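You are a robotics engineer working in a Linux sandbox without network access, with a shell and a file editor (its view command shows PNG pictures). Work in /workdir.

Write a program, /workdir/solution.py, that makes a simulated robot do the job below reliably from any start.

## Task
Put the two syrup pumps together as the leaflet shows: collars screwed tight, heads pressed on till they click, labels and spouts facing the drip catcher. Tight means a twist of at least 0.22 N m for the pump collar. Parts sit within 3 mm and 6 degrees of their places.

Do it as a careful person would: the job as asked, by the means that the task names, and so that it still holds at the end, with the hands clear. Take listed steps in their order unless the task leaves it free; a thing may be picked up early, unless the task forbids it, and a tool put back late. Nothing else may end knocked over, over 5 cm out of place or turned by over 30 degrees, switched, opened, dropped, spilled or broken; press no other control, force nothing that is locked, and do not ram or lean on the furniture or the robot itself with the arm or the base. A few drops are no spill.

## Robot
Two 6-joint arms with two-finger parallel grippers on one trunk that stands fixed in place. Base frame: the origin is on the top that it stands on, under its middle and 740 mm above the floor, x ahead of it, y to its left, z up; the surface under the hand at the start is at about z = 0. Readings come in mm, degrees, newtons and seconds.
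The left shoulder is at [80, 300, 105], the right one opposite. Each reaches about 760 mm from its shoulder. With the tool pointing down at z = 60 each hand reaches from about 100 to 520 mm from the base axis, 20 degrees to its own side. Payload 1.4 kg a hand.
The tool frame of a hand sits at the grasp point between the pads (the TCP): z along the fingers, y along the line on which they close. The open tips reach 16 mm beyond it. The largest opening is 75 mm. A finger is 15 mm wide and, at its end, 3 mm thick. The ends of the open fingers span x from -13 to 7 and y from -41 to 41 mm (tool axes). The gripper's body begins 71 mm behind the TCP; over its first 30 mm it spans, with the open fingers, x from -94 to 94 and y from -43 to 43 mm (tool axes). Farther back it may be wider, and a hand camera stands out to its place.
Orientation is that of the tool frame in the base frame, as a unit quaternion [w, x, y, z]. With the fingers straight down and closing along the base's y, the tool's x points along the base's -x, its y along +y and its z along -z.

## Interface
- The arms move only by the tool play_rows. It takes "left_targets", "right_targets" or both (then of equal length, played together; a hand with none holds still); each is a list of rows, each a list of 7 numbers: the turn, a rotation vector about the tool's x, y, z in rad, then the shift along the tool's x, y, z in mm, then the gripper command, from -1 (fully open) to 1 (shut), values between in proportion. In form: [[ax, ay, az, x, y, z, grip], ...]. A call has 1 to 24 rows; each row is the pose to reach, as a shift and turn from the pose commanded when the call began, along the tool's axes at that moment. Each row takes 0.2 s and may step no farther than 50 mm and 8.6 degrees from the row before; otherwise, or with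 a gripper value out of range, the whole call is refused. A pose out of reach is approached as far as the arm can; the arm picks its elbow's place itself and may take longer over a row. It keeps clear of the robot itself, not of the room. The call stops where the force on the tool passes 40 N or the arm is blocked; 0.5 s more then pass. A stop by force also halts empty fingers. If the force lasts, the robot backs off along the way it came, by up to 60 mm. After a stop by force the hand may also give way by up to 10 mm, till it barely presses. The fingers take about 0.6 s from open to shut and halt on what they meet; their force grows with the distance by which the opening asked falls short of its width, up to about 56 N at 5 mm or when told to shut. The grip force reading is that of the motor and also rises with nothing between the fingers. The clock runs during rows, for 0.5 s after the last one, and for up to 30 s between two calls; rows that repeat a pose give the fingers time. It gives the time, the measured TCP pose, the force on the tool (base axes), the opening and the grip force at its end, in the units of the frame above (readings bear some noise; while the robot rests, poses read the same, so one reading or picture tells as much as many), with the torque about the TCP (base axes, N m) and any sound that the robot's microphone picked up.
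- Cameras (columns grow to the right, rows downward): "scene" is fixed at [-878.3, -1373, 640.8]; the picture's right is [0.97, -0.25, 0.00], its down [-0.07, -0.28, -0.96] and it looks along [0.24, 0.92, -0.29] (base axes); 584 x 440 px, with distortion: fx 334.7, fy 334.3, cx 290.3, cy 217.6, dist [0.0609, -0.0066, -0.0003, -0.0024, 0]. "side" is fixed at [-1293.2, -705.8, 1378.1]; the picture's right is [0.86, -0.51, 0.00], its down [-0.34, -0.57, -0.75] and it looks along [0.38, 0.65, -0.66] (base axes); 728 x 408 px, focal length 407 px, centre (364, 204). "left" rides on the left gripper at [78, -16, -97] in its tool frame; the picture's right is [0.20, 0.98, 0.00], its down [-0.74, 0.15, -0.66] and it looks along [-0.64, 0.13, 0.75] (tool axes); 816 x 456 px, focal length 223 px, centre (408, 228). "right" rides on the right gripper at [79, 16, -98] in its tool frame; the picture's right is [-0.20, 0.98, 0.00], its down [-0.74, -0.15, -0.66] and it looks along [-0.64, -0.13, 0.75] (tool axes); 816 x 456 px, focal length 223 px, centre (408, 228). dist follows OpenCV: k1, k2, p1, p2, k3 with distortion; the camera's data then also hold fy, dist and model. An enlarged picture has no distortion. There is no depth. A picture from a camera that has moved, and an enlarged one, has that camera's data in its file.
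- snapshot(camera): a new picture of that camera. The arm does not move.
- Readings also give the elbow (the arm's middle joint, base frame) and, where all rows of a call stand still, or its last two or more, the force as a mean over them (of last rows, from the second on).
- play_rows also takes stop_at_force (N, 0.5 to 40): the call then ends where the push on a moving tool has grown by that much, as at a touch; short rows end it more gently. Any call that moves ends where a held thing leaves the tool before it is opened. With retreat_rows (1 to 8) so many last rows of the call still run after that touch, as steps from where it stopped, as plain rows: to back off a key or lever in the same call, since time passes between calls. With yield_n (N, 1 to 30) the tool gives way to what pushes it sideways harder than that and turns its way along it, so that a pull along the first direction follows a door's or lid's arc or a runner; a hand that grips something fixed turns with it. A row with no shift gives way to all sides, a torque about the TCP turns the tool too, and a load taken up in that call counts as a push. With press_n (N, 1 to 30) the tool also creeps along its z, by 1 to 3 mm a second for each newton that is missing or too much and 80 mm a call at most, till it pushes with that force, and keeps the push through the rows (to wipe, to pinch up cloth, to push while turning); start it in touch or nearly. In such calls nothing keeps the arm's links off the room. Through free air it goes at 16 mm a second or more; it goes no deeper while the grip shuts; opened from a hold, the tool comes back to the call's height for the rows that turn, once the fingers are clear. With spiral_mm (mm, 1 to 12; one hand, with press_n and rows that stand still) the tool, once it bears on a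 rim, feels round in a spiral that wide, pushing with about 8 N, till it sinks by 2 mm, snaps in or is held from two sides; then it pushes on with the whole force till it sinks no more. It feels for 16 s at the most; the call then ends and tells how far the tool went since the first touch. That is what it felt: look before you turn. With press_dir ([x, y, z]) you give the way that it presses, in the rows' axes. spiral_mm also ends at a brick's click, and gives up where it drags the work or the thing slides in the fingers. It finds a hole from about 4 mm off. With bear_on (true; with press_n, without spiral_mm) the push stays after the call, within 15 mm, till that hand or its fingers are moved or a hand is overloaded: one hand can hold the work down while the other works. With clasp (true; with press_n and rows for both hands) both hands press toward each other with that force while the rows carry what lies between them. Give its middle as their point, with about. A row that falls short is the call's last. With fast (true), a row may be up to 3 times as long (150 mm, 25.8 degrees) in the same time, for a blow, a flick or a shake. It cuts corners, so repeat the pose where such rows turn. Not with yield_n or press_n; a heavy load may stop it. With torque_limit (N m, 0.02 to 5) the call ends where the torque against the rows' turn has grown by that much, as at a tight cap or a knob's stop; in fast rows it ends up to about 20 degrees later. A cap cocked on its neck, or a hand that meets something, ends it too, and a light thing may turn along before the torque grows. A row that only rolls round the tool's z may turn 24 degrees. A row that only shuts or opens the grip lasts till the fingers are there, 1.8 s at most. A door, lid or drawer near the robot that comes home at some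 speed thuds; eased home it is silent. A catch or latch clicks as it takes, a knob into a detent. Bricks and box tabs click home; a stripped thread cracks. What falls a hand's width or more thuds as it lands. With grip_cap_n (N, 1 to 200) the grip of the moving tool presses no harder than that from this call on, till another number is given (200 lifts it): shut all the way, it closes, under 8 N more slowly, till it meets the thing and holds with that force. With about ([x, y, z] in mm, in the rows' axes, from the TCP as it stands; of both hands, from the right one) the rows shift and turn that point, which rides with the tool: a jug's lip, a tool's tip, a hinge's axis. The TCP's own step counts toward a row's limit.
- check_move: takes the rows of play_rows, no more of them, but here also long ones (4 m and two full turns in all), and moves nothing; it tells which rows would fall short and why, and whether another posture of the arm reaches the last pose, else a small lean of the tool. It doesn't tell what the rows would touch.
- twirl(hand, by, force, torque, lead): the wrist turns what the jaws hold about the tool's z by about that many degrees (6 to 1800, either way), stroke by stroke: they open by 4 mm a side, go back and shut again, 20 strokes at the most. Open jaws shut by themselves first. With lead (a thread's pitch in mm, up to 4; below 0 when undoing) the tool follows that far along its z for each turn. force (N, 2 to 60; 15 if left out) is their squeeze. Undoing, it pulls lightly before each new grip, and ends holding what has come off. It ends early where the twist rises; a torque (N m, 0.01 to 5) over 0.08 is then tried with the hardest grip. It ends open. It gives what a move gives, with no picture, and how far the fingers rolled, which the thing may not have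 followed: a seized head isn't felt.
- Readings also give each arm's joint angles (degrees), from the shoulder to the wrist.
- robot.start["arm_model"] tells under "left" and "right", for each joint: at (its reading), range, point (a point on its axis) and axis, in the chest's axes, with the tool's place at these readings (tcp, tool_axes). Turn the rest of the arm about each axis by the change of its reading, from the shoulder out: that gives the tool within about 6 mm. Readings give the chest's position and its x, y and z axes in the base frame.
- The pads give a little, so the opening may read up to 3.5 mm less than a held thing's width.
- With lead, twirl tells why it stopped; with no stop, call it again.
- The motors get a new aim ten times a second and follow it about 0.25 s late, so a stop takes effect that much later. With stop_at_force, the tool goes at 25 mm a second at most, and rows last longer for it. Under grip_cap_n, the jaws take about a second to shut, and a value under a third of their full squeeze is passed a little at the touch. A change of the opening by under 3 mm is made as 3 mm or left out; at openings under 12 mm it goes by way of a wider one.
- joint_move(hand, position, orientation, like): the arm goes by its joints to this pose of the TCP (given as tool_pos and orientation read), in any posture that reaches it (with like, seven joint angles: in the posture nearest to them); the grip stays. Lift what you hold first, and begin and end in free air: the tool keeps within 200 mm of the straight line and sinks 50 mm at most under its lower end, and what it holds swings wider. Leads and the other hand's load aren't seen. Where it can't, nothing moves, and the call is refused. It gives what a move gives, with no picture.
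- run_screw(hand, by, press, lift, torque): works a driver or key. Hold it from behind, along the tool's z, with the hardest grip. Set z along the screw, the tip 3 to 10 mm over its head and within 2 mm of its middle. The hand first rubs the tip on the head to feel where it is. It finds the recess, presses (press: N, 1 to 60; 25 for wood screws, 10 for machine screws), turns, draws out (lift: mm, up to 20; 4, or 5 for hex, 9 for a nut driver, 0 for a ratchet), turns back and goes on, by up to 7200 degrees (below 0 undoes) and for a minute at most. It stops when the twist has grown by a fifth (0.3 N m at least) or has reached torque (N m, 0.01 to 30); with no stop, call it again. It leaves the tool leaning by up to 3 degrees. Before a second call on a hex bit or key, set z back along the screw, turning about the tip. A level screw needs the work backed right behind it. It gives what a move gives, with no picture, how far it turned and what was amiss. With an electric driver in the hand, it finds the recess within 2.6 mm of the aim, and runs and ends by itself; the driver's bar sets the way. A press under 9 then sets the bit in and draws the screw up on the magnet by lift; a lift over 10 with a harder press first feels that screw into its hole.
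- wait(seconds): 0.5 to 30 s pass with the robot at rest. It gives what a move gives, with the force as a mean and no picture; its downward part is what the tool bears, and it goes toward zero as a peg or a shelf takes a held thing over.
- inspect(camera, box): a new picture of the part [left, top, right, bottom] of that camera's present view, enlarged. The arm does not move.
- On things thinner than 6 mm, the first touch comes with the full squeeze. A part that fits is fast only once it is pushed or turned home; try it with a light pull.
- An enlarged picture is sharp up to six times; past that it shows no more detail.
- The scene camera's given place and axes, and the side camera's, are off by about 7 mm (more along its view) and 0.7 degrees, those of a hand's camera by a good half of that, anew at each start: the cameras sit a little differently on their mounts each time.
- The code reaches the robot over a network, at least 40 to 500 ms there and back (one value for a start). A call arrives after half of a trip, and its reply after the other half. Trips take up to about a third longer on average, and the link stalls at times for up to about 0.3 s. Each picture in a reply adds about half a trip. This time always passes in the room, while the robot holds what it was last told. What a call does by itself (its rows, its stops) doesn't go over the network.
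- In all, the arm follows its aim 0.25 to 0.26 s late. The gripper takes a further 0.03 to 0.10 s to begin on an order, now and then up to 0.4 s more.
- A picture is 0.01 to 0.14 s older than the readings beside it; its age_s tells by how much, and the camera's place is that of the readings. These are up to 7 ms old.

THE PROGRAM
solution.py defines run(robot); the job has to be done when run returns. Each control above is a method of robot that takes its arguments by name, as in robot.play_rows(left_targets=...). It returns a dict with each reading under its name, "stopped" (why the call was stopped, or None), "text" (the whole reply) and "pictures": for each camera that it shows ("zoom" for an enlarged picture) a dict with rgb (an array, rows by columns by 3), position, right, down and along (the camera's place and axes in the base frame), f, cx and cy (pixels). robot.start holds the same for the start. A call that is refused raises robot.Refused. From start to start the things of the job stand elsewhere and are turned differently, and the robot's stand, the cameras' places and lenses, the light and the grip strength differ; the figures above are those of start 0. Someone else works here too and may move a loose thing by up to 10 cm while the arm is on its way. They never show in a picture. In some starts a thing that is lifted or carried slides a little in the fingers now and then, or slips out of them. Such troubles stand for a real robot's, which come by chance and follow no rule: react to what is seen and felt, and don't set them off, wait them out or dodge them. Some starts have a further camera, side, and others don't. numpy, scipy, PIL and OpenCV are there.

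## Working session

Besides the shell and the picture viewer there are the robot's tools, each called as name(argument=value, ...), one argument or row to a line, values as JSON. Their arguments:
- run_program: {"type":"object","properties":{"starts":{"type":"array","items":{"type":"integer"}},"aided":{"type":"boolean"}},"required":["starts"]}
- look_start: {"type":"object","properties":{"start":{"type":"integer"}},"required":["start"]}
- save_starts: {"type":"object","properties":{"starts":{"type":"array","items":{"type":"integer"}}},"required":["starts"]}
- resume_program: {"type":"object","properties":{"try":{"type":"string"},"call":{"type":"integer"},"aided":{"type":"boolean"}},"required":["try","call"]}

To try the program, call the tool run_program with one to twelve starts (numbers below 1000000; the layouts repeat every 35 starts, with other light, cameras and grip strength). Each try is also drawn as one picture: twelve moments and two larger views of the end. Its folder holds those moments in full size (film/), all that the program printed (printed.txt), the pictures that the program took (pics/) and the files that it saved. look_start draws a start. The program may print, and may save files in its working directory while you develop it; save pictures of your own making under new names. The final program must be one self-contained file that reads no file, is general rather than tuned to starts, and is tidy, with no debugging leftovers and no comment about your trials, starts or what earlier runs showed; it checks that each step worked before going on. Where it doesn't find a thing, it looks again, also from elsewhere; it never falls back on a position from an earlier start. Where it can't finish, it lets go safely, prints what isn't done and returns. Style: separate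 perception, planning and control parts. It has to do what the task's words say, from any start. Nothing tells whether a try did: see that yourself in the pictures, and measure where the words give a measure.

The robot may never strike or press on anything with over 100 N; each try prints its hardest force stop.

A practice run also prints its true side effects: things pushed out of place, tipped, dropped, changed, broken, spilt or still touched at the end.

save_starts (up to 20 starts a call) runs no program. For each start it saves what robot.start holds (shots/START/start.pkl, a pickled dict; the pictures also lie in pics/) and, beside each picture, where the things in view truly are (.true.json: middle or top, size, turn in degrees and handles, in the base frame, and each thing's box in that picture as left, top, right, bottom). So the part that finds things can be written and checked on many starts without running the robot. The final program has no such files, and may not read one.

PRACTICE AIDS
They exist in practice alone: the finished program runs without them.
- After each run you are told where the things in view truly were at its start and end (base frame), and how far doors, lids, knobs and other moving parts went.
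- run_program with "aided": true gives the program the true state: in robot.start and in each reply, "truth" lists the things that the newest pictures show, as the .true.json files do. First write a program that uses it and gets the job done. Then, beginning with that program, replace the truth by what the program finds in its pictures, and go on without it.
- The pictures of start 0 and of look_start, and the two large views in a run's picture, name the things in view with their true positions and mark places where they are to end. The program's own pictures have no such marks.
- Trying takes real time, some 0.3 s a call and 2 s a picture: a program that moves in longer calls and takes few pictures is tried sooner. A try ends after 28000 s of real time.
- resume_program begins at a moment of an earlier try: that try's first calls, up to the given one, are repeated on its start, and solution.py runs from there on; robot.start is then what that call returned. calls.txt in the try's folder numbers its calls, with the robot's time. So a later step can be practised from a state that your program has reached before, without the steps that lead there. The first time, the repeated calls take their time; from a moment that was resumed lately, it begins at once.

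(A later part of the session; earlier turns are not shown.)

View /workdir/pics/m0.png

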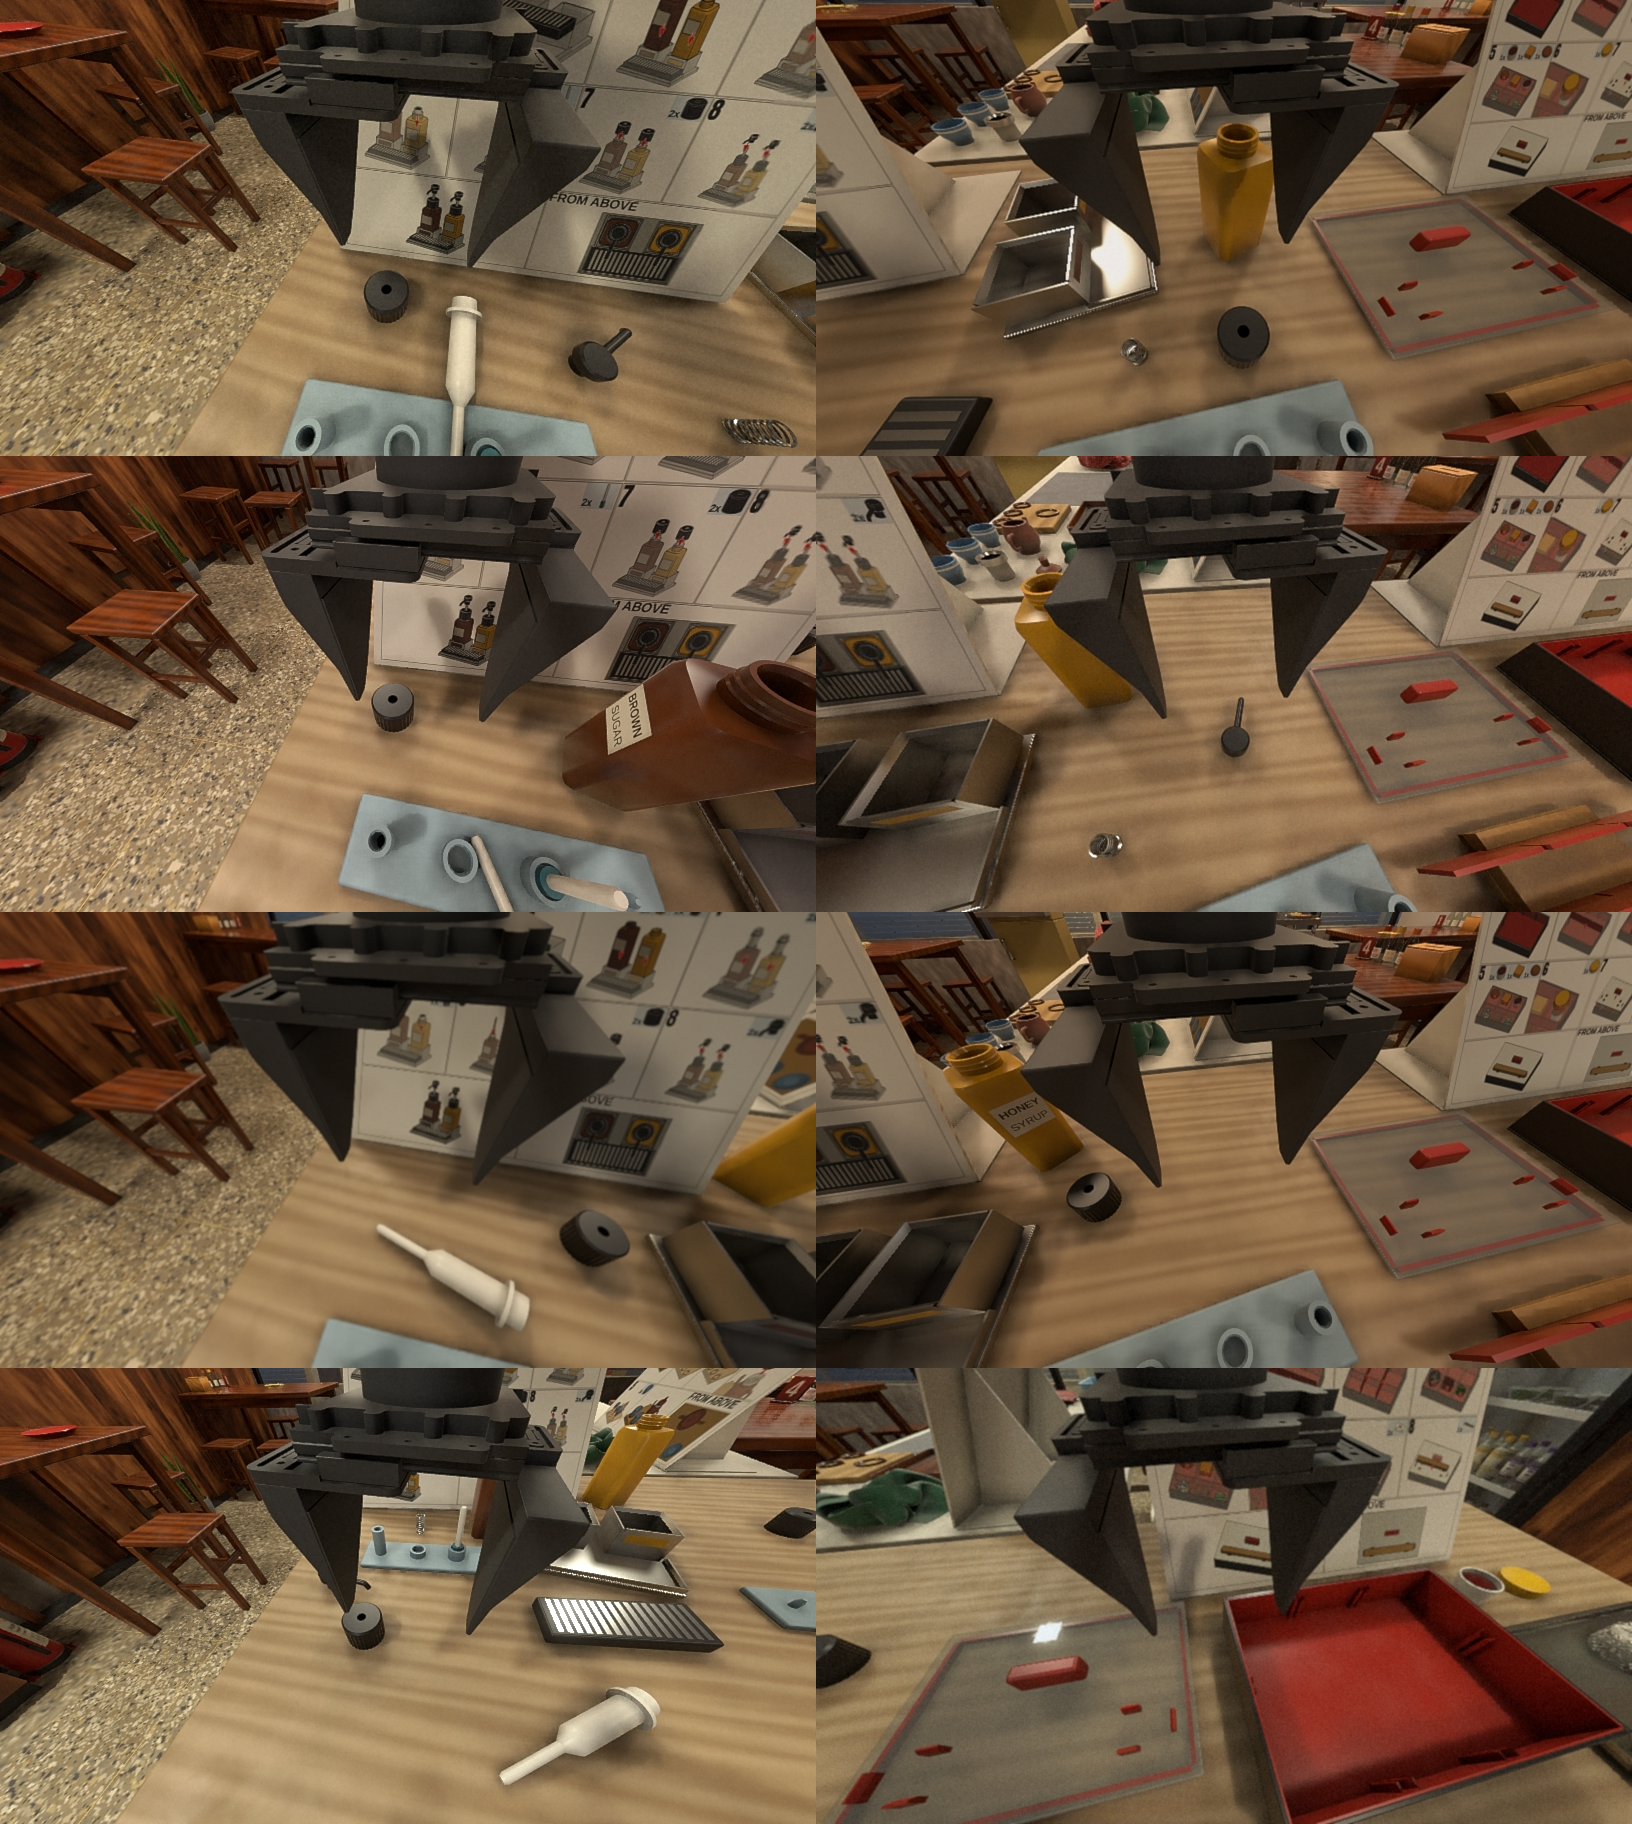

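```bash
cd /workdir; cat > solution.py <<'E'
import numpy as np
from scipy.spatial.transform import Rotation as Rot
def quat(R):
    q=Rot.from_matrix(R).as_quat(); return [float(q[3]),float(q[0]),float(q[1]),float(q[2])]
DOWN=np.diag([-1.,1,-1])
def run(robot):
    print(robot.start['truth'])
    print([a for a in dir(robot) if not a.startswith('_')])
    r=robot.play_rows(left_targets=[[0,0,0,0,0,-40*i,-1] for i in range(1,4)],right_targets=[[0,0,0,0,0,-40*i,-1] for i in range(1,4)])
    print(r['text']); print(r.keys()); print(list(r['pictures']))
    R=Rot.from_euler('y',-10,degrees=True).as_matrix()@DOWN
    r=robot.joint_move(hand='left',position=[270,230,330],orientation=quat(R))
    print(r['text'])
    r=robot.snapshot(camera='left'); print(r['text'])
    R=Rot.from_euler('y',-70,degrees=True).as_matrix()@DOWN
    r=robot.joint_move(hand='left',position=[380,200,330],orientation=quat(R))
    print(r['text'])
    r=robot.snapshot(camera='left'); print(r['text'])
    r=robot.inspect(camera='left',box=[250,0,566,200]); print(r['text'])
    print({k:(v if k!='rgb' else v.shape) for k,v in r['pictures']['zoom'].items()})
    r=robot.check_move(left_targets=[[0,0,0,0,0,400,-1]]); print(r)
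E
```

```text
(no output)
```

run_program(
  starts=[1],
  aided=true,
)

```text
start 1: the program crashed; ended at 1 s after 2 calls; force stops 0; side effects: none; picture: runs/003_start1/film.png
truly, at the start (base frame, mm): syrup stand middle [500.0, -159.0, 24.0], turned 9.0 degrees; drip catcher middle [287.0, -76.0, 9.0], turned 170.0 degrees; brown sugar jar middle [173.0, 96.0, 67.0], turned -126.0 degrees; pump barrel middle [347.0, 237.0, 14.0], turned 91.0 degrees; pump spring middle [364.0, 24.0, 15.0], turned 170.0 degrees; pump plunger middle [307.0, 218.0, 46.0], turned -85.0 degrees; honey jar middle [483.0, -324.0, 67.0], turned 110.0 degrees; pump barrel middle [188.0, -190.0, 11.0], turned -50.0 degrees; pump spring middle [370.0, -222.0, 15.0], turned -3.0 degrees; pump collar middle [402.0, 312.0, 16.0], turned 72.0 degrees; pump head middle [205.0, 360.0, 14.0], turned 173.0 degrees; pump collar middle [366.0, -309.0, 16.0], turned -176.0 degrees; pump head middle [399.0, 115.0, 14.0], turned 40.0 degrees; parts drainer middle [295.0, -270.0, 24.0], turned -90.0 degrees; parts drainer middle [305.0, 246.0, 24.0], turned -85.0 degrees; leaflet middle [561.0, 181.0, 133.0], turned -86.0 degrees
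truly, at the end (base frame, mm): syrup stand middle [500.0, -159.0, 24.0], turned 9.0 degrees; drip catcher middle [287.0, -76.0, 9.0], turned 170.0 degrees; brown sugar jar middle [173.0, 96.0, 67.0], turned -126.0 degrees; pump barrel middle [347.0, 237.0, 14.0], turned 91.0 degrees; pump spring middle [364.0, 24.0, 15.0], turned 170.0 degrees; pump plunger middle [307.0, 218.0, 46.0], turned -85.0 degrees; honey jar middle [483.0, -324.0, 67.0], turned 110.0 degrees; pump barrel middle [188.0, -190.0, 11.0], turned -50.0 degrees; pump spring middle [370.0, -222.0, 15.0], turned -3.0 degrees; pump collar middle [402.0, 312.0, 16.0], turned 72.0 degrees; pump head middle [205.0, 360.0, 14.0], turned 173.0 degrees; pump collar middle [366.0, -309.0, 16.0], turned -176.0 degrees; pump head middle [399.0, 115.0, 14.0], turned 40.0 degrees; parts drainer middle [295.0, -270.0, 24.0], turned -90.0 degrees; parts drainer middle [305.0, 246.0, 24.0], turned -85.0 degrees; leaflet middle [561.0, 181.0, 133.0], turned -86.0 degrees
ntre': [561.0, 181.0, 133.0], 'size': [420.0, 193.0, 265.0], 'yaw': -86.0, 'tilt': 0, 'foot_top_z': [0.0, 265.0]}]
['Refused', 'start']
time: 0.8
left_tool_pos: [397.3, 296.5, 149.9]
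left_orientation: [-0.004, 0.0, 1.0, -0.003]
left_wrist_force: [-3.7, -0.2, -2.4]
left_wrist_torque: [0.0, -0.02, 0.03]
left_opening: 74.9
left_finger_force: 0.1
left_joint angles: [0.4, 26.0, 0.0, 67.0, 87.5, 89.7, 0.4]
left_elbow: [196.1, 299.0, 342.0]
left hand out of reach, approached as far as the arm can: row 1 (row 1: joint 4 at its end (1 is at the shoulder); short by 16.0 mm and 0.0 degrees)
right_tool_pos: [395.8, -296.5, 146.9]
right_orientation: [-0.011, 0.0, 1.0, 0.002]
right_wrist_force: [-3.2, 0.2, -1.9]
right_wrist_torque: [0.0, -0.03, -0.01]
right_opening: 74.9
right_finger_force: 0.0
right_joint angles: [0.4, 26.3, 0.0, 67.4, 87.6, 89.8, 0.4]
right_elbow: [196.8, -299.1, 342.0]
right hand out of reach, approached as far as the arm can: row 1 (row 1: joint 4 at its end (1 is at the shoulder); short by 15.0 mm and 0.0 degrees)
left joints allow a turn about the tool's z of: [120.0, -120.0]
right joints allow a turn about the tool's z of: [120.0, -120.0]
chest position: [-0.1, -0.0, 105.0]
chest axes: [[1.0, 0.0, 0.0], [0.0, 1.0, 0.0], [0.0, 0.0, 1.0]]
dict_keys(['stopped', 'text', 'time', 'left_tool_pos', 'left_orientation', 'left_wrist_force', 'left_wrist_torque', 'left_opening', 'left_finger_force', 'left_joint angles', 'left_elbow', 'left hand out of reach, approached as far as the arm can', 'right_tool_pos', 'right_orientation', 'right_wrist_force', 'right_wrist_torque', 'right_opening', 'right_finger_force', 'right_joint angles', 'right_elbow', 'right hand out of reach, approached as far as the arm can', "left joints allow a turn about the tool's z of", "right joints allow a turn about the tool's z of", 'chest position', 'chest axes', 'truth', 'pictures'])
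[]
Traceback (most recent call last):
  File "solution.py", line 12, in run
    r=robot.joint_move(hand='left',position=[270,230,330],orientation=quat(R))
Refused: it found no way there; nothing moved
```

```bash
cd /workdir; cat > kin0.py <<'E'
import pickle, numpy as np
from scipy.spatial.transform import Rotation as Rot
np.set_printoptions(precision=2,suppress=True,linewidth=150)
for s in (0,1,5):
  d=pickle.load(open(f'shots/{s}/start.pkl','rb'))
  for h in ('left','right'):
    m=d['arm_model'][h]
    P=np.array(m['point']);A=np.array(m['axis']);at=np.array(m['at'])
    q0=np.array([0,0,0,90,90,90,0.])
    T=np.eye(4); out=[]
    for i in range(7):
        if i==2: continue
        out.append(np.r_[T[:3,:3]@P[i]+T[:3,3],T[:3,:3]@A[i]])
        R=Rot.from_rotvec(A[i]*np.radians(q0[i]-at[i])).as_matrix()
        M=np.eye(4);M[:3,:3]=R;M[:3,3]=P[i]-R@P[i]
        T=T@M
    print(s,h);print(np.array(out));print(T[:3,:3]@m['tcp']+T[:3,3]);print(T[:3,:3]@np.array(m['tool_axes']).T)
E
python3 kin0.py
```

```text
0 left
[[ 60.   300.   -40.9    0.     0.    -1.  ]
 [ 80.   299.93  -0.    -0.     1.     0.  ]
 [ 79.96 299.97 264.    -0.     1.    -0.  ]
 [325.01 299.94 324.04  -0.     1.    -0.  ]
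 [364.52 299.99 250.03   1.     0.     0.  ]
 [325.   299.98 214.69  -0.     0.     1.  ]]
[280.99 299.99  83.7 ]
[[-1. -0.  0.]
 [-0.  1. -0.]
 [-0.  0. -1.]]
0 right
[[  60.   -300.    -40.9     0.      0.      1.  ]
 [  80.   -299.93    0.      0.      1.      0.  ]
 [  79.96 -299.94  264.04    0.      1.     -0.  ]
 [ 325.02 -299.96  324.07    0.      1.     -0.  ]
 [ 364.43 -300.01  250.08   -1.      0.      0.  ]
 [ 324.94 -300.    214.77    0.      0.     -1.  ]]
[ 280.97 -299.95   83.76]
[[-1.  0.  0.]
 [ 0.  1.  0.]
 [-0.  0. -1.]]
1 left
[[ 60.   300.   -40.9    0.     0.    -1.  ]
 [ 80.   299.94   0.     0.     1.     0.  ]
 [ 80.   299.94 264.05   0.     1.    -0.  ]
 [324.98 300.   324.09   0.     1.    -0.  ]
 [364.41 299.97 250.08   1.    -0.    -0.  ]
 [324.94 299.97 214.78   0.     0.     1.  ]]
[280.93 300.02  83.79]
[[-1.  0. -0.]
 [ 0.  1. -0.]
 [ 0. -0. -1.]]
1 right
[[  60.   -300.    -40.9     0.      0.      1.  ]
 [  80.   -299.93   -0.      0.      1.      0.  ]
 [  79.93 -299.99  264.05    0.      1.     -0.  ]
 [ 324.93 -299.96  324.1     0.      1.     -0.  ]
 [ 364.46 -300.01  250.1    -1.      0.     -0.  ]
 [ 324.96 -299.98  214.76    0.      0.     -1.  ]]
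[ 280.99 -300.     83.75]
[[-1.  0.  0.]
 [ 0.  1.  0.]
 [-0.  0. -1.]]
5 left
[[ 60.   300.   -40.9    0.     0.    -1.  ]
 [ 80.   299.93   0.     0.     1.     0.  ]
 [ 80.01 299.96 264.01   0.     1.    -0.  ]
 [324.98 299.99 324.04   0.     1.     0.  ]
 [364.45 300.03 250.     1.    -0.    -0.  ]
 [324.95 299.95 214.73   0.    -0.     1.  ]]
[280.92 300.04  83.68]
[[-1.  0. -0.]
 [ 0.  1.  0.]
 [ 0.  0. -1.]]
5 right
[[  60.   -300.    -40.9     0.      0.      1.  ]
 [  80.   -299.93   -0.      0.      1.      0.  ]
 [  79.98 -299.99  264.06    0.      1.     -0.  ]
 [ 324.93 -299.96  324.08    0.      1.      0.  ]
 [ 364.45 -300.01  250.03   -1.      0.     -0.  ]
 [ 325.01 -300.05  214.76    0.     -0.     -1.  ]]
[ 280.97 -299.98   83.76]
[[-1.  0.  0.]
 [-0.  1. -0.]
 [-0.  0. -1.]]
```

```bash
mkdir -p /workdir/src; cd /workdir; cat > src/kin.py <<'E'
import numpy as np
from scipy.spatial.transform import Rotation as Rot
np.set_printoptions(precision=2,suppress=True,linewidth=170)
DOWN=np.diag([-1.,1,-1])
LO=np.array([-148,-88,2,-88,2,-118.]);HI=np.array([173,118,175,88,178,118.])
SIDE={'left':1,'right':-1}
def rx(a): a=np.radians(a);c,s=np.cos(a),np.sin(a);return np.array([[1,0,0],[0,c,-s],[0,s,c]])
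def ry(a): a=np.radians(a);c,s=np.cos(a),np.sin(a);return np.array([[c,0,s],[0,1,0],[-s,0,c]])
def rz(a): a=np.radians(a);c,s=np.cos(a),np.sin(a);return np.array([[c,-s,0],[s,c,0],[0,0,1]])
def pose(R,p):
    T=np.eye(4);T[:3,:3]=R;T[:3,3]=p;return T
def inv(T): return pose(T[:3,:3].T,-T[:3,:3].T@T[:3,3])
def quat(R):
    q=Rot.from_matrix(R).as_quat(); return [float(q[3]),float(q[0]),float(q[1]),float(q[2])]
def unquat(q): return Rot.from_quat([q[1],q[2],q[3],q[0]]).as_matrix()
def fk(hand,q):
    s=SIDE[hand]
    R=rz(-s*q[0]);p=np.array([60,300.*s,105])+R@[20,0,0]
    R=R@ry(q[1]);p=p+R@[0,0,264]
    R=R@ry(q[2]-90);p=p+R@[245,0,60]
    R=R@ry(q[3]-90);p=p+R@[0,0,-74]
    R=R@rx(s*(q[4]-90))@rz(s*q[5]);p=p+R@[-44,0,-166.3]
    return pose(R@DOWN,p)
def ik(hand,T):
    s=SIDE[hand];R=T[:3,:3]@DOWN
    W=T[:3,3]-R@[-44,0,-166.3]-[60,300.*s,105]
    yaw=np.degrees(np.arctan2(W[1],W[0]));M=rz(-yaw)@R
    b=np.degrees(np.arcsin(np.clip(-M[1,2],-1,1)))
    a=np.degrees(np.arctan2(M[0,2],M[2,2]));c=np.degrees(np.arctan2(M[1,0],M[1,1]))
    r=np.hypot(W[0],W[1])-20+74*np.sin(np.radians(a));z=W[2]+74*np.cos(np.radians(a))
    L=np.hypot(245,60);d=np.hypot(r,z);k=(d*d-264**2-L*L)/(2*264*L)
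    if abs(k)>1: return None
    e=np.arccos(k);q2=np.degrees(np.arctan2(r,z)-np.arctan2(L*np.sin(e),264+L*np.cos(e)))
    q3=np.degrees(e+np.arctan2(60,245))
    return np.array([-s*yaw,q2,q3,a+180-q2-q3,90+s*b,s*c])
def margin(q): return -99 if q is None else min((q-LO).min(),(HI-q).min())
def tilt(pitch,yaw=0,roll=0): return rz(yaw)@ry(-pitch)@DOWN@rz(roll)
E
cat > t.py <<'E'
import sys;sys.path.insert(0,'src')
from kin import *
import pickle
d=pickle.load(open('shots/0/start.pkl','rb'))
for h in SIDE:
    q=np.delete(d[h+'_joint angles'],2);T=fk(h,q);print(T[:3,3],d[h+'_tool_pos'],quat(T[:3,:3]),ik(h,T),q)
    q=np.array([20,30,60,40,70,50.]);print(ik(h,fk(h,q)))
for pitch in (0,10,20,30,45,60,75,90):
    print('pitch',pitch)
    row=[]
    for r in range(100,760,50):
        zs=[z for z in range(0,700,5) if margin(ik('left',pose(tilt(pitch),[60+r,300,z])))>2]
        row.append(f"{r}:{zs[0]}-{zs[-1]}" if zs else f"{r}:--")
    print(' '.join(row))
E
python3 t.py
```

```text
[393.02 297.58 112.16] [393.1, 297.6, 112.1] [-0.013954891243851174, -0.0008603948244455281, 0.9999017731729859, 0.000982210077810996] [ 0.4 25.  77.2 79.4 90.1  0.5] [ 0.4 25.  77.2 79.4 90.1  0.5]
[20. 30. 60. 40. 70. 50.]
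[ 397.44 -296.76  128.11] [397.2, -296.8, 128.2] [-1.2184591627715201e-05, -1.90301461569577e-20, 0.9999984769132877, 0.0017452858334772025] [ 0.4 24.7 73.7 81.6 89.8  0.4] [ 0.4 24.7 73.7 81.6 89.8  0.4]
[20. 30. 60. 40. 70. 50.]
pitch 0
100:0-140 150:0-160 200:0-170 250:0-170 300:0-160 350:0-135 400:0-100 450:0-40 500:-- 550:-- 600:-- 650:-- 700:-- 750:--
pitch 10
100:0-155 150:0-185 200:0-200 250:0-205 300:0-205 350:0-190 400:0-165 450:0-120 500:0-45 550:-- 600:-- 650:-- 700:-- 750:--
pitch 20
100:0-180 150:0-215 200:0-240 250:0-250 300:0-250 350:0-240 400:0-220 450:0-190 500:0-130 550:0-25 600:-- 650:-- 700:-- 750:--
pitch 30
100:0-210 150:0-255 200:0-280 250:0-295 300:0-300 350:0-290 400:0-275 450:0-250 500:0-200 550:0-130 600:0-10 650:-- 700:-- 750:--
pitch 45
100:70-275 150:0-320 200:0-350 250:0-365 300:0-370 350:0-370 400:0-355 450:0-330 500:0-290 550:0-240 600:0-170 650:0-60 700:-- 750:--
pitch 60
100:-- 150:110-405 200:45-430 250:30-440 300:0-445 350:0-440 400:0-425 450:0-400 500:0-370 550:0-330 600:0-280 650:0-210 700:0-95 750:--
pitch 75
100:-- 150:205-485 200:140-505 250:95-515 300:75-510 350:0-500 400:0-490 450:0-470 500:0-445 550:0-410 600:0-370 650:0-310 700:0-235 750:0-80
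pitch 90
100:-- 150:-- 200:230-570 250:155-575 300:150-575 350:90-565 400:80-555 450:60-540 500:30-515 550:0-485 600:0-445 650:0-395 700:0-330 750:0-220
```

```bash
cd /workdir; cat src/kin.py > solution.py; cat >> solution.py <<'E'
def show(r,h='left'):
    print({k:v for k,v in r.items() if k not in('text','pictures','truth') and not k.startswith('right') and not k.startswith('chest')}, list(r['pictures']))
def run(robot):
    r=robot.joint_move(hand='right',position=[300,-300,270],orientation=quat(tilt(30)));
    r=robot.joint_move(hand='left',position=[310,260,280],orientation=quat(tilt(35,-10)));show(r)
    r=robot.snapshot(camera='left');show(r)
    r=robot.joint_move(hand='left',position=[400,200,330],orientation=quat(tilt(60,-15)));show(r)
    r=robot.snapshot(camera='left')
    r=robot.joint_move(hand='left',position=[350,200,330],orientation=quat(tilt(90,-15)));show(r)
    r=robot.snapshot(camera='left')
    r=robot.inspect(camera='left',box=[250,0,566,200]); print(r['text'])
    print({k:(v if k!='rgb' else v.shape) for k,v in r['pictures']['zoom'].items()})
    r=robot.check_move(left_targets=[[0,0,0,0,0,500,-1]]); print(r)
E
```

```text
(no output)
```

run_program(
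  starts=[1],
)

```text
start 1: the program crashed; ended at 4 s after 6 calls; force stops 0; side effects: none; picture: runs/004_start1/film.png
truly, at the start (base frame, mm): syrup stand middle [500.0, -159.0, 24.0], turned 9.0 degrees; drip catcher middle [287.0, -76.0, 9.0], turned 170.0 degrees; brown sugar jar middle [173.0, 96.0, 67.0], turned -126.0 degrees; pump barrel middle [347.0, 237.0, 14.0], turned 91.0 degrees; pump spring middle [364.0, 24.0, 15.0], turned 170.0 degrees; pump plunger middle [307.0, 218.0, 46.0], turned -85.0 degrees; honey jar middle [483.0, -324.0, 67.0], turned 110.0 degrees; pump barrel middle [188.0, -190.0, 11.0], turned -50.0 degrees; pump spring middle [370.0, -222.0, 15.0], turned -3.0 degrees; pump collar middle [402.0, 312.0, 16.0], turned 72.0 degrees; pump head middle [205.0, 360.0, 14.0], turned 173.0 degrees; pump collar middle [366.0, -309.0, 16.0], turned -176.0 degrees; pump head middle [399.0, 115.0, 14.0], turned 40.0 degrees; parts drainer middle [295.0, -270.0, 24.0], turned -90.0 degrees; parts drainer middle [305.0, 246.0, 24.0], turned -85.0 degrees; leaflet middle [561.0, 181.0, 133.0], turned -86.0 degrees
truly, at the end (base frame, mm): syrup stand middle [500.0, -159.0, 24.0], turned 9.0 degrees; drip catcher middle [287.0, -76.0, 9.0], turned 170.0 degrees; brown sugar jar middle [173.0, 96.0, 67.0], turned -126.0 degrees; pump barrel middle [347.0, 237.0, 14.0], turned 91.0 degrees; pump plunger middle [307.0, 218.0, 46.0], turned -85.0 degrees; honey jar middle [483.0, -324.0, 67.0], turned 110.0 degrees; pump barrel middle [188.0, -190.0, 11.0], turned -50.0 degrees; pump spring middle [370.0, -222.0, 15.0], turned -3.0 degrees; pump collar middle [402.0, 312.0, 16.0], turned 72.0 degrees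; pump head middle [205.0, 360.0, 14.0], turned 173.0 degrees; pump collar middle [366.0, -309.0, 16.0], turned -176.0 degrees; pump head middle [399.0, 115.0, 14.0], turned 40.0 degrees; parts drainer middle [295.0, -270.0, 24.0], turned -90.0 degrees; leaflet middle [561.0, 181.0, 133.0], turned -86.0 degrees; parts drainer middle [305.0, 246.0, 24.0], turned -85.0 degrees; long divider middle [281.0, -550.0, 24.0], turned -90.0 degrees
{'stopped': None, 'time': 2.6, 'left_tool_pos': [310.4, 260.0, 279.9], 'left_orientation': [0.299, 0.08, 0.951, -0.025], 'left_wrist_force': [0.7, 1.0, 3.5], 'left_wrist_torque': [-0.02, 0.09, -0.04], 'left_opening': 74.9, 'left_finger_force': 0.1, 'left_joint angles': [8.9, -16.5, 0.0, 85.4, 76.2, 89.6, -0.6], 'left_elbow': [6.1, 309.0, 358.1]} []
{'stopped': None, 'taken': ''} ['left']
{'stopped': None, 'time': 3.9, 'left_tool_pos': [397.7, 201.7, 330.2], 'left_orientation': [0.493, 0.115, 0.86, -0.064], 'left_wrist_force': [-3.0, 2.1, -4.2], 'left_wrist_torque': [0.01, 0.02, -0.05], 'left_opening': 74.9, 'left_finger_force': 0.0, 'left_joint angles': [16.9, -15.2, 0.0, 87.9, 47.7, 91.6, 0.7], 'left_elbow': [13.0, 313.8, 360.0]} []
Traceback (most recent call last):
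  File "solution.py", line 46, in run
    r=robot.joint_move(hand='left',position=[350,200,330],orientation=quat(tilt(90,-15)));show(r)
Refused: it found no way there; nothing moved
```

```bash
cd /workdir; ls -R runs/004_start1; cat runs/004_start1/calls.txt | cut -c1-250
```

```text
runs/004_start1:
calls.txt
film
film.png
pics
printed.txt
solution.py

runs/004_start1/film:
00_0s.png
01_0s.png
02_0s.png
03_0s.png
04_0s.png
05_0s.png
06_4s.png
07_4s.png
08_4s.png
09_4s.png
10_4s.png
11_4s.png

runs/004_start1/pics:
000_left.json
000_left.png
000_right.json
000_right.png
000_scene.json
000_scene.png
000_side.json
000_side.png
003_left.json
003_left.png
005_left.json
005_left.png
1 1.3 s joint_move
2 2.6 s joint_move
3 2.8 s snapshot
4 3.9 s joint_move
5 4.0 s snapshot
```

View /workdir/runs/004_start1/film.png

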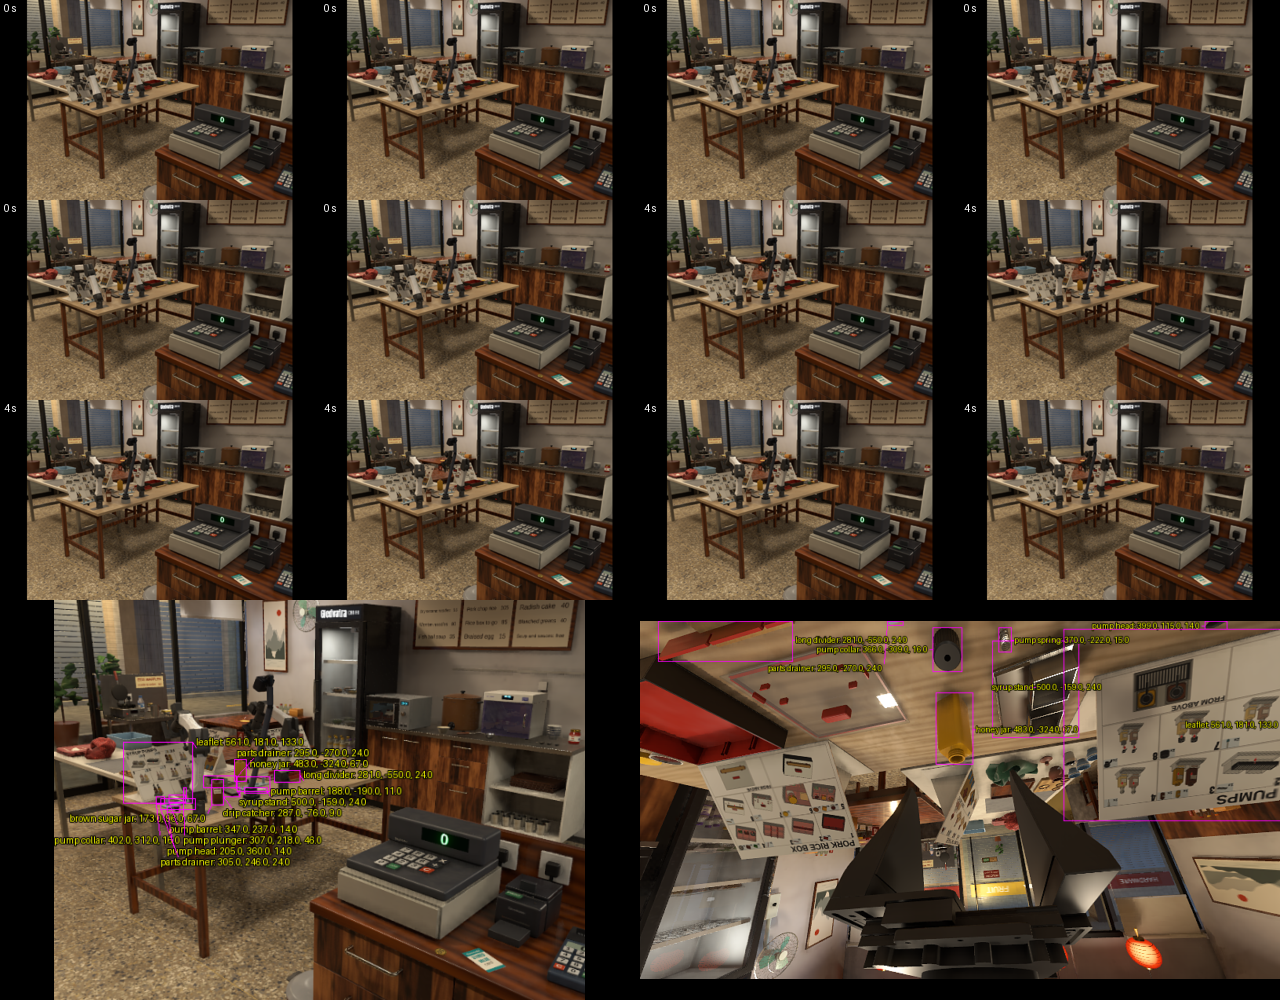

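```bash
cd /workdir; python3 -c "
from PIL import Image
a=Image.open('runs/004_start1/pics/003_left.png').rotate(180); a.resize((1632,912),Image.LANCZOS).save('pics/a.png')"
```

```text
(no output)
```

View /workdir/pics/a.png

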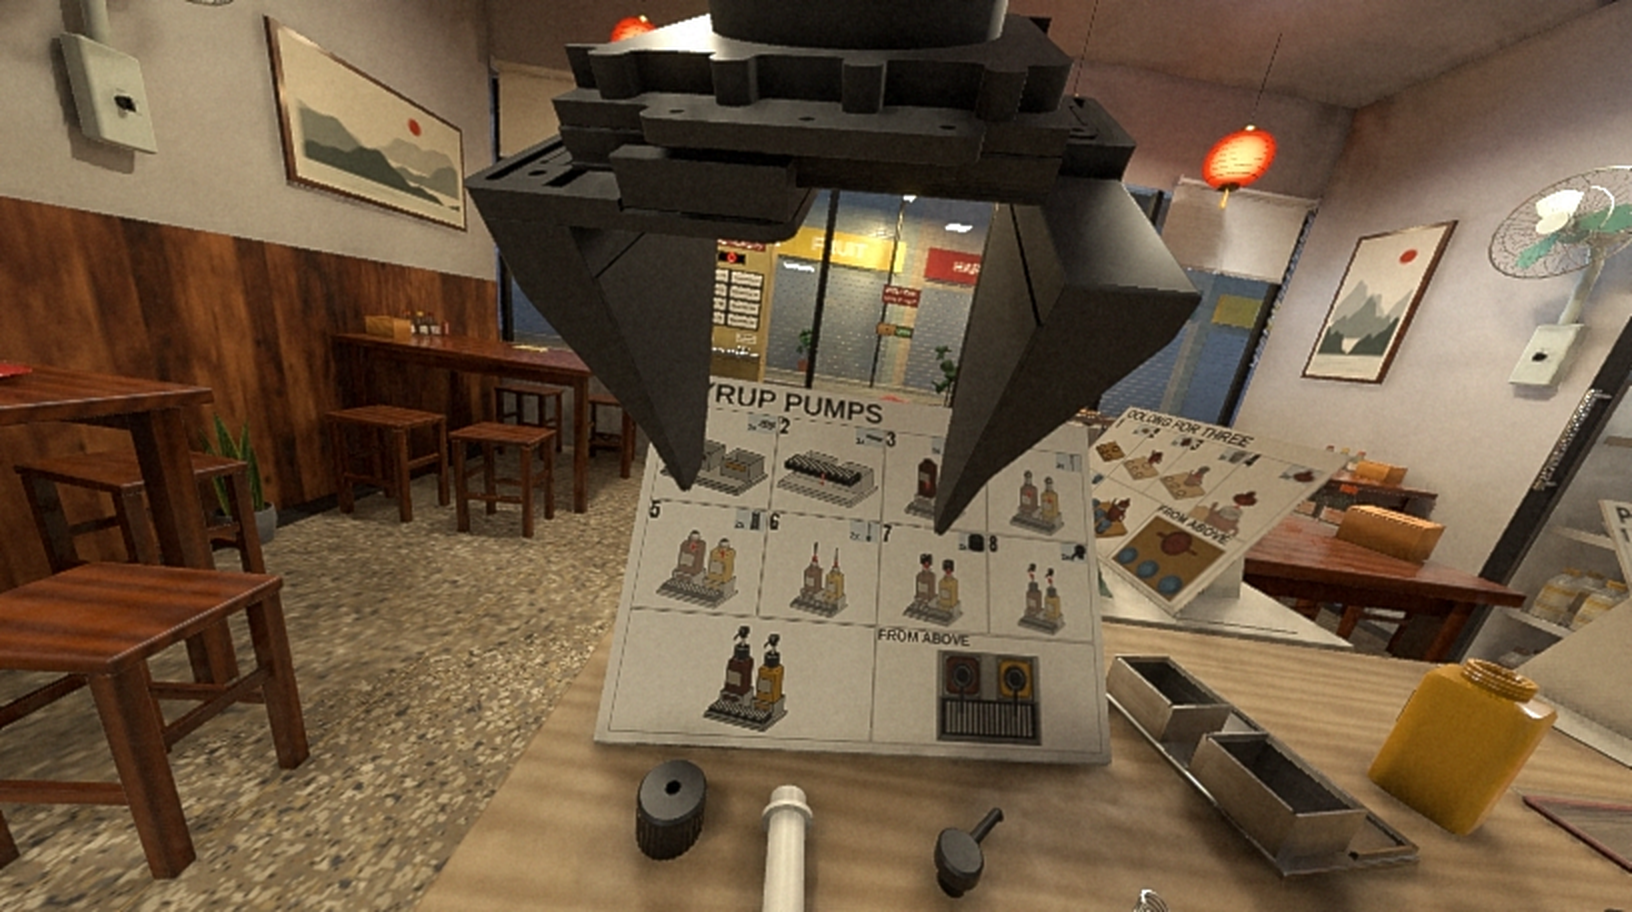

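```bash
cd /workdir; cat src/kin.py > solution.py; cat >> solution.py <<'E'
def show(r,h='left'):
    print({k:v for k,v in r.items() if k not in('text','pictures','truth') and not k.startswith('right') and not k.startswith('chest')}, list(r['pictures']))
def proj(p,X):
    d=np.array(X)-p['position']; return np.array([d@p['right'],d@p['down']])/(d@p['along'])*p['f']+[p['cx'],p['cy']]
def run(robot):
    r=robot.joint_move(hand='right',position=[300,-300,270],orientation=quat(tilt(30)));
    r=robot.joint_move(hand='left',position=[350,200,340],orientation=quat(tilt(45,-5)));show(r)
    p=robot.snapshot(camera='left')['pictures']['left']
    u=np.array([proj(p,X) for X in ([490,390,0],[460,-30,0],[600,400,265],[570,-30,265])]);print(u)
    a=u.min(0)-15;b=u.max(0)+15;a=np.maximum(a,0)
    r=robot.inspect(camera='left',box=[int(v) for v in [*a,*b]]); print(r['text'])
    print({k:(v if k!='rgb' else v.shape) for k,v in r['pictures']['zoom'].items()})
    m=(a+b)/2
    for bx in ([a[0],a[1],m[0],m[1]],[m[0],a[1],b[0],m[1]],[a[0],m[1],m[0],b[1]],[m[0],m[1],b[0],b[1]]):
        r=robot.inspect(camera='left',box=[int(v) for v in bx])
        print({k:(v if k!='rgb' else v.shape) for k,v in r['pictures']['zoom'].items()})
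    r=robot.check_move(left_targets=[[0,0,0,0,0,500,-1]]); print(r)
E
```

```text
(no output)
```

run_program(
  starts=[1],
  aided=true,
)

```text
start 1: the program ran to its end; ended at 4 s after 9 calls; force stops 0; side effects: none; picture: runs/005_start1/film.png
truly, at the start (base frame, mm): syrup stand middle [500.0, -159.0, 24.0], turned 9.0 degrees; drip catcher middle [287.0, -76.0, 9.0], turned 170.0 degrees; brown sugar jar middle [173.0, 96.0, 67.0], turned -126.0 degrees; pump barrel middle [347.0, 237.0, 14.0], turned 91.0 degrees; pump spring middle [364.0, 24.0, 15.0], turned 170.0 degrees; pump plunger middle [307.0, 218.0, 46.0], turned -85.0 degrees; honey jar middle [483.0, -324.0, 67.0], turned 110.0 degrees; pump barrel middle [188.0, -190.0, 11.0], turned -50.0 degrees; pump spring middle [370.0, -222.0, 15.0], turned -3.0 degrees; pump collar middle [402.0, 312.0, 16.0], turned 72.0 degrees; pump head middle [205.0, 360.0, 14.0], turned 173.0 degrees; pump collar middle [366.0, -309.0, 16.0], turned -176.0 degrees; pump head middle [399.0, 115.0, 14.0], turned 40.0 degrees; parts drainer middle [295.0, -270.0, 24.0], turned -90.0 degrees; parts drainer middle [305.0, 246.0, 24.0], turned -85.0 degrees; leaflet middle [561.0, 181.0, 133.0], turned -86.0 degrees
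truly, at the end (base frame, mm): syrup stand middle [500.0, -159.0, 24.0], turned 9.0 degrees; drip catcher middle [287.0, -76.0, 9.0], turned 170.0 degrees; brown sugar jar middle [173.0, 96.0, 67.0], turned -126.0 degrees; pump barrel middle [347.0, 237.0, 14.0], turned 91.0 degrees; pump plunger middle [307.0, 218.0, 46.0], turned -85.0 degrees; honey jar middle [483.0, -324.0, 67.0], turned 110.0 degrees; pump barrel middle [188.0, -190.0, 11.0], turned -50.0 degrees; pump spring middle [370.0, -222.0, 15.0], turned -3.0 degrees; pump collar middle [402.0, 312.0, 16.0], turned 72.0 degrees; pump head middle [205.0, 360.0, 14.0], turned 173.0 degrees; pump collar middle [366.0, -309.0, 16.0], turned -176.0 degrees; pump head middle [399.0, 115.0, 14.0], turned 40.0 degrees; parts drainer middle [295.0, -270.0, 24.0], turned -90.0 degrees; leaflet middle [561.0, 181.0, 133.0], turned -86.0 degrees; parts drainer middle [305.0, 246.0, 24.0], turned -85.0 degrees; long divider middle [281.0, -550.0, 24.0], turned -90.0 degrees
rray([-0.05,  0.99, -0.14]), 'down': array([0.07, 0.15, 0.99]), 'along': array([ 1.  ,  0.04, -0.08]), 'f': 899.7, 'cx': 26.7, 'cy': 468.1, 'age_s': 0.026, 'rgb': (456, 816, 3)}
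{'stopped': None, 'text': 'every row is in reach', 'every row is in reach': '', 'truth': [{'name': 'syrup stand', 'centre': [500.0, -159.0, 24.0], 'size': [176.0, 132.0, 48.0], 'yaw': 9.0, 'tilt': 0, 'foot_top_z': [0.0, 48.0]}, {'name': 'drip catcher', 'centre': [287.0, -76.0, 9.0], 'size': [160.0, 54.0, 17.0], 'yaw': 170.0, 'tilt': 0, 'foot_top_z': [0.0, 17.0]}, {'name': 'brown sugar jar', 'centre': [173.0, 96.0, 67.0], 'size': [56.0, 56.0, 134.0], 'yaw': -126.0, 'tilt': 0, 'foot_top_z': [0.0, 134.0]}, {'name': 'pump barrel', 'centre': [347.0, 237.0, 14.0], 'size': [32.0, 32.0, 133.0], 'yaw': 91.0, 'tilt': 88, 'foot_top_z': [-4.0, 33.0]}, {'name': 'pump plunger', 'centre': [307.0, 218.0, 46.0], 'size': [16.0, 16.0, 75.0], 'yaw': -85.0, 'tilt': 0, 'foot_top_z': [8.0, 83.0]}, {'name': 'honey jar', 'centre': [483.0, -324.0, 67.0], 'size': [56.0, 56.0, 134.0], 'yaw': 110.0, 'tilt': 0, 'foot_top_z': [0.0, 134.0]}, {'name': 'pump barrel', 'centre': [188.0, -190.0, 11.0], 'size': [32.0, 32.0, 133.0], 'yaw': -50.0, 'tilt': 85, 'foot_top_z': [-14.0, 37.0]}, {'name': 'pump spring', 'centre': [370.0, -222.0, 15.0], 'size': [14.0, 14.0, 30.0], 'yaw': -3.0, 'tilt': 0, 'foot_top_z': [0.0, 30.0]}, {'name': 'pump collar', 'centre': [402.0, 312.0, 16.0], 'size': [42.0, 42.0, 31.0], 'yaw': 72.0, 'tilt': 0, 'foot_top_z': [0.0, 31.0]}, {'name': 'pump head', 'centre': [205.0, 360.0, 14.0], 'size': [28.0, 72.0, 27.0], 'yaw': 173.0, 'tilt': 0, 'foot_top_z': [0.0, 27.0]}, {'name': 'pump collar', 'centre': [366.0, -309.0, 16.0], 'size': [42.0, 42.0, 31.0], 'yaw': -176.0, 'tilt': 0, 'foot_top_z': [0.0, 31.0]}, {'name': 'pump head', 'centre': [399.0, 115.0, 14.0], 'size': [28.0, 72.0, 27.0], 'yaw': 40.0, 'tilt': 0, 'foot_top_z': [0.0, 27.0]}, {'name': 'parts drainer', 'centre': [295.0, -270.0, 24.0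], 'size': [220.0, 60.0, 48.0], 'yaw': -90.0, 'tilt': 0, 'foot_top_z': [0.0, 48.0]}, {'name': 'leaflet', 'centre': [561.0, 181.0, 133.0], 'size': [420.0, 193.0, 265.0], 'yaw': -86.0, 'tilt': 0, 'foot_top_z': [0.0, 265.0]}, {'name': 'parts drainer', 'centre': [305.0, 246.0, 24.0], 'size': [220.0, 60.0, 48.0], 'yaw': -85.0, 'tilt': 0, 'foot_top_z': [0.0, 48.0]}, {'name': 'long divider', 'centre': [281.0, -550.0, 24.0], 'size': [235.0, 3.0, 36.0], 'yaw': -90.0, 'tilt': 0, 'foot_top_z': [6.0, 42.0]}], 'pictures': {}}
```

```bash
cd /workdir; ls runs/005_start1/pics; head -c 1800 runs/005_start1/printed.txt; python3 -c "
from PIL import Image
import glob
f=sorted(glob.glob('runs/005_start1/pics/*zoom.png'))[1:]
W=Image.new('RGB',(1632,912))
for i,x in enumerate(f): W.paste(Image.open(x),(816*(i%2),456*(i//2)))
W.rotate(180).save('pics/a.png')"
```

```text
000_left.json
000_left.png
000_right.json
000_right.png
000_scene.json
000_scene.png
000_side.json
000_side.png
003_left.json
003_left.png
004_zoom.json
004_zoom.png
005_zoom.json
005_zoom.png
006_zoom.json
006_zoom.png
007_zoom.json
007_zoom.png
008_zoom.json
008_zoom.png
{'stopped': None, 'time': 2.5, 'left_tool_pos': [350.3, 200.6, 342.7], 'left_orientation': [0.386, 0.041, 0.921, -0.02], 'left_wrist_force': [-2.7, 3.0, -6.0], 'left_wrist_torque': [-0.05, -0.04, -0.08], 'left_opening': 74.9, 'left_finger_force': 0.1, 'left_joint angles': [24.1, -6.4, 0.0, 65.8, 76.6, 103.2, 13.7], 'left_elbow': [51.1, 304.0, 367.1]} []
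[[579.1    3.42]
 [244.17 -96.66]
 [519.98 210.72]
 [258.03 165.07]]
2.03 times; it has an f, cx and cy of its own
{'position': array([226.1, 195.5, 353.2]), 'right': array([-0.05,  0.99, -0.14]), 'down': array([0.07, 0.15, 0.99]), 'along': array([ 1.  ,  0.04, -0.08]), 'f': 451.9, 'cx': 400.9, 'cy': 462.1, 'age_s': 0.027, 'rgb': (456, 816, 3)}
{'position': array([226.2, 195.4, 353.1]), 'right': array([-0.05,  0.99, -0.14]), 'down': array([0.07, 0.15, 0.99]), 'along': array([ 1.  ,  0.04, -0.08]), 'f': 907.8, 'cx': 766.3, 'cy': 928.3, 'age_s': 0.024, 'rgb': (456, 816, 3)}
{'position': array([226.2, 195.4, 353.1]), 'right': array([-0.05,  0.99, -0.14]), 'down': array([0.07, 0.15, 0.99]), 'along': array([ 1.  ,  0.04, -0.08]), 'f': 907.8, 'cx': 23.2, 'cy': 928.3, 'age_s': 0.025, 'rgb': (456, 816, 3)}
{'position': array([226.2, 195.4, 353.1]), 'right': array([-0.05,  0.99, -0.14]), 'down': array([0.07, 0.15, 0.99]), 'along': array([ 1.  ,  0.04, -0.08]), 'f': 899.7, 'cx': 763.1, 'cy': 468.1, 'age_s': 0.025, 'rgb': (456, 816, 3)}
{'position': array([226.2, 195.4, 353.1]), 'right': array([-0.05,  0.99, -0.14]), 'down': array([0.07, 0.15, 0.99]), 'along': array([ 1.  ,  0.04, -0.08]), 'f': 899.7, 'cx': 26.7, 'cy': 468.1, 'age_s': 0.026, 'rgb': (456, 816, 3)}
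{'stopped': None, 'text': 'every row is in reach', 'every row is in reach': '', 'truth': [{'name': 'syrup stand', 'centre': [500.0, -159.0, 24.0], 'size': [176.0, 132.0, 4
```

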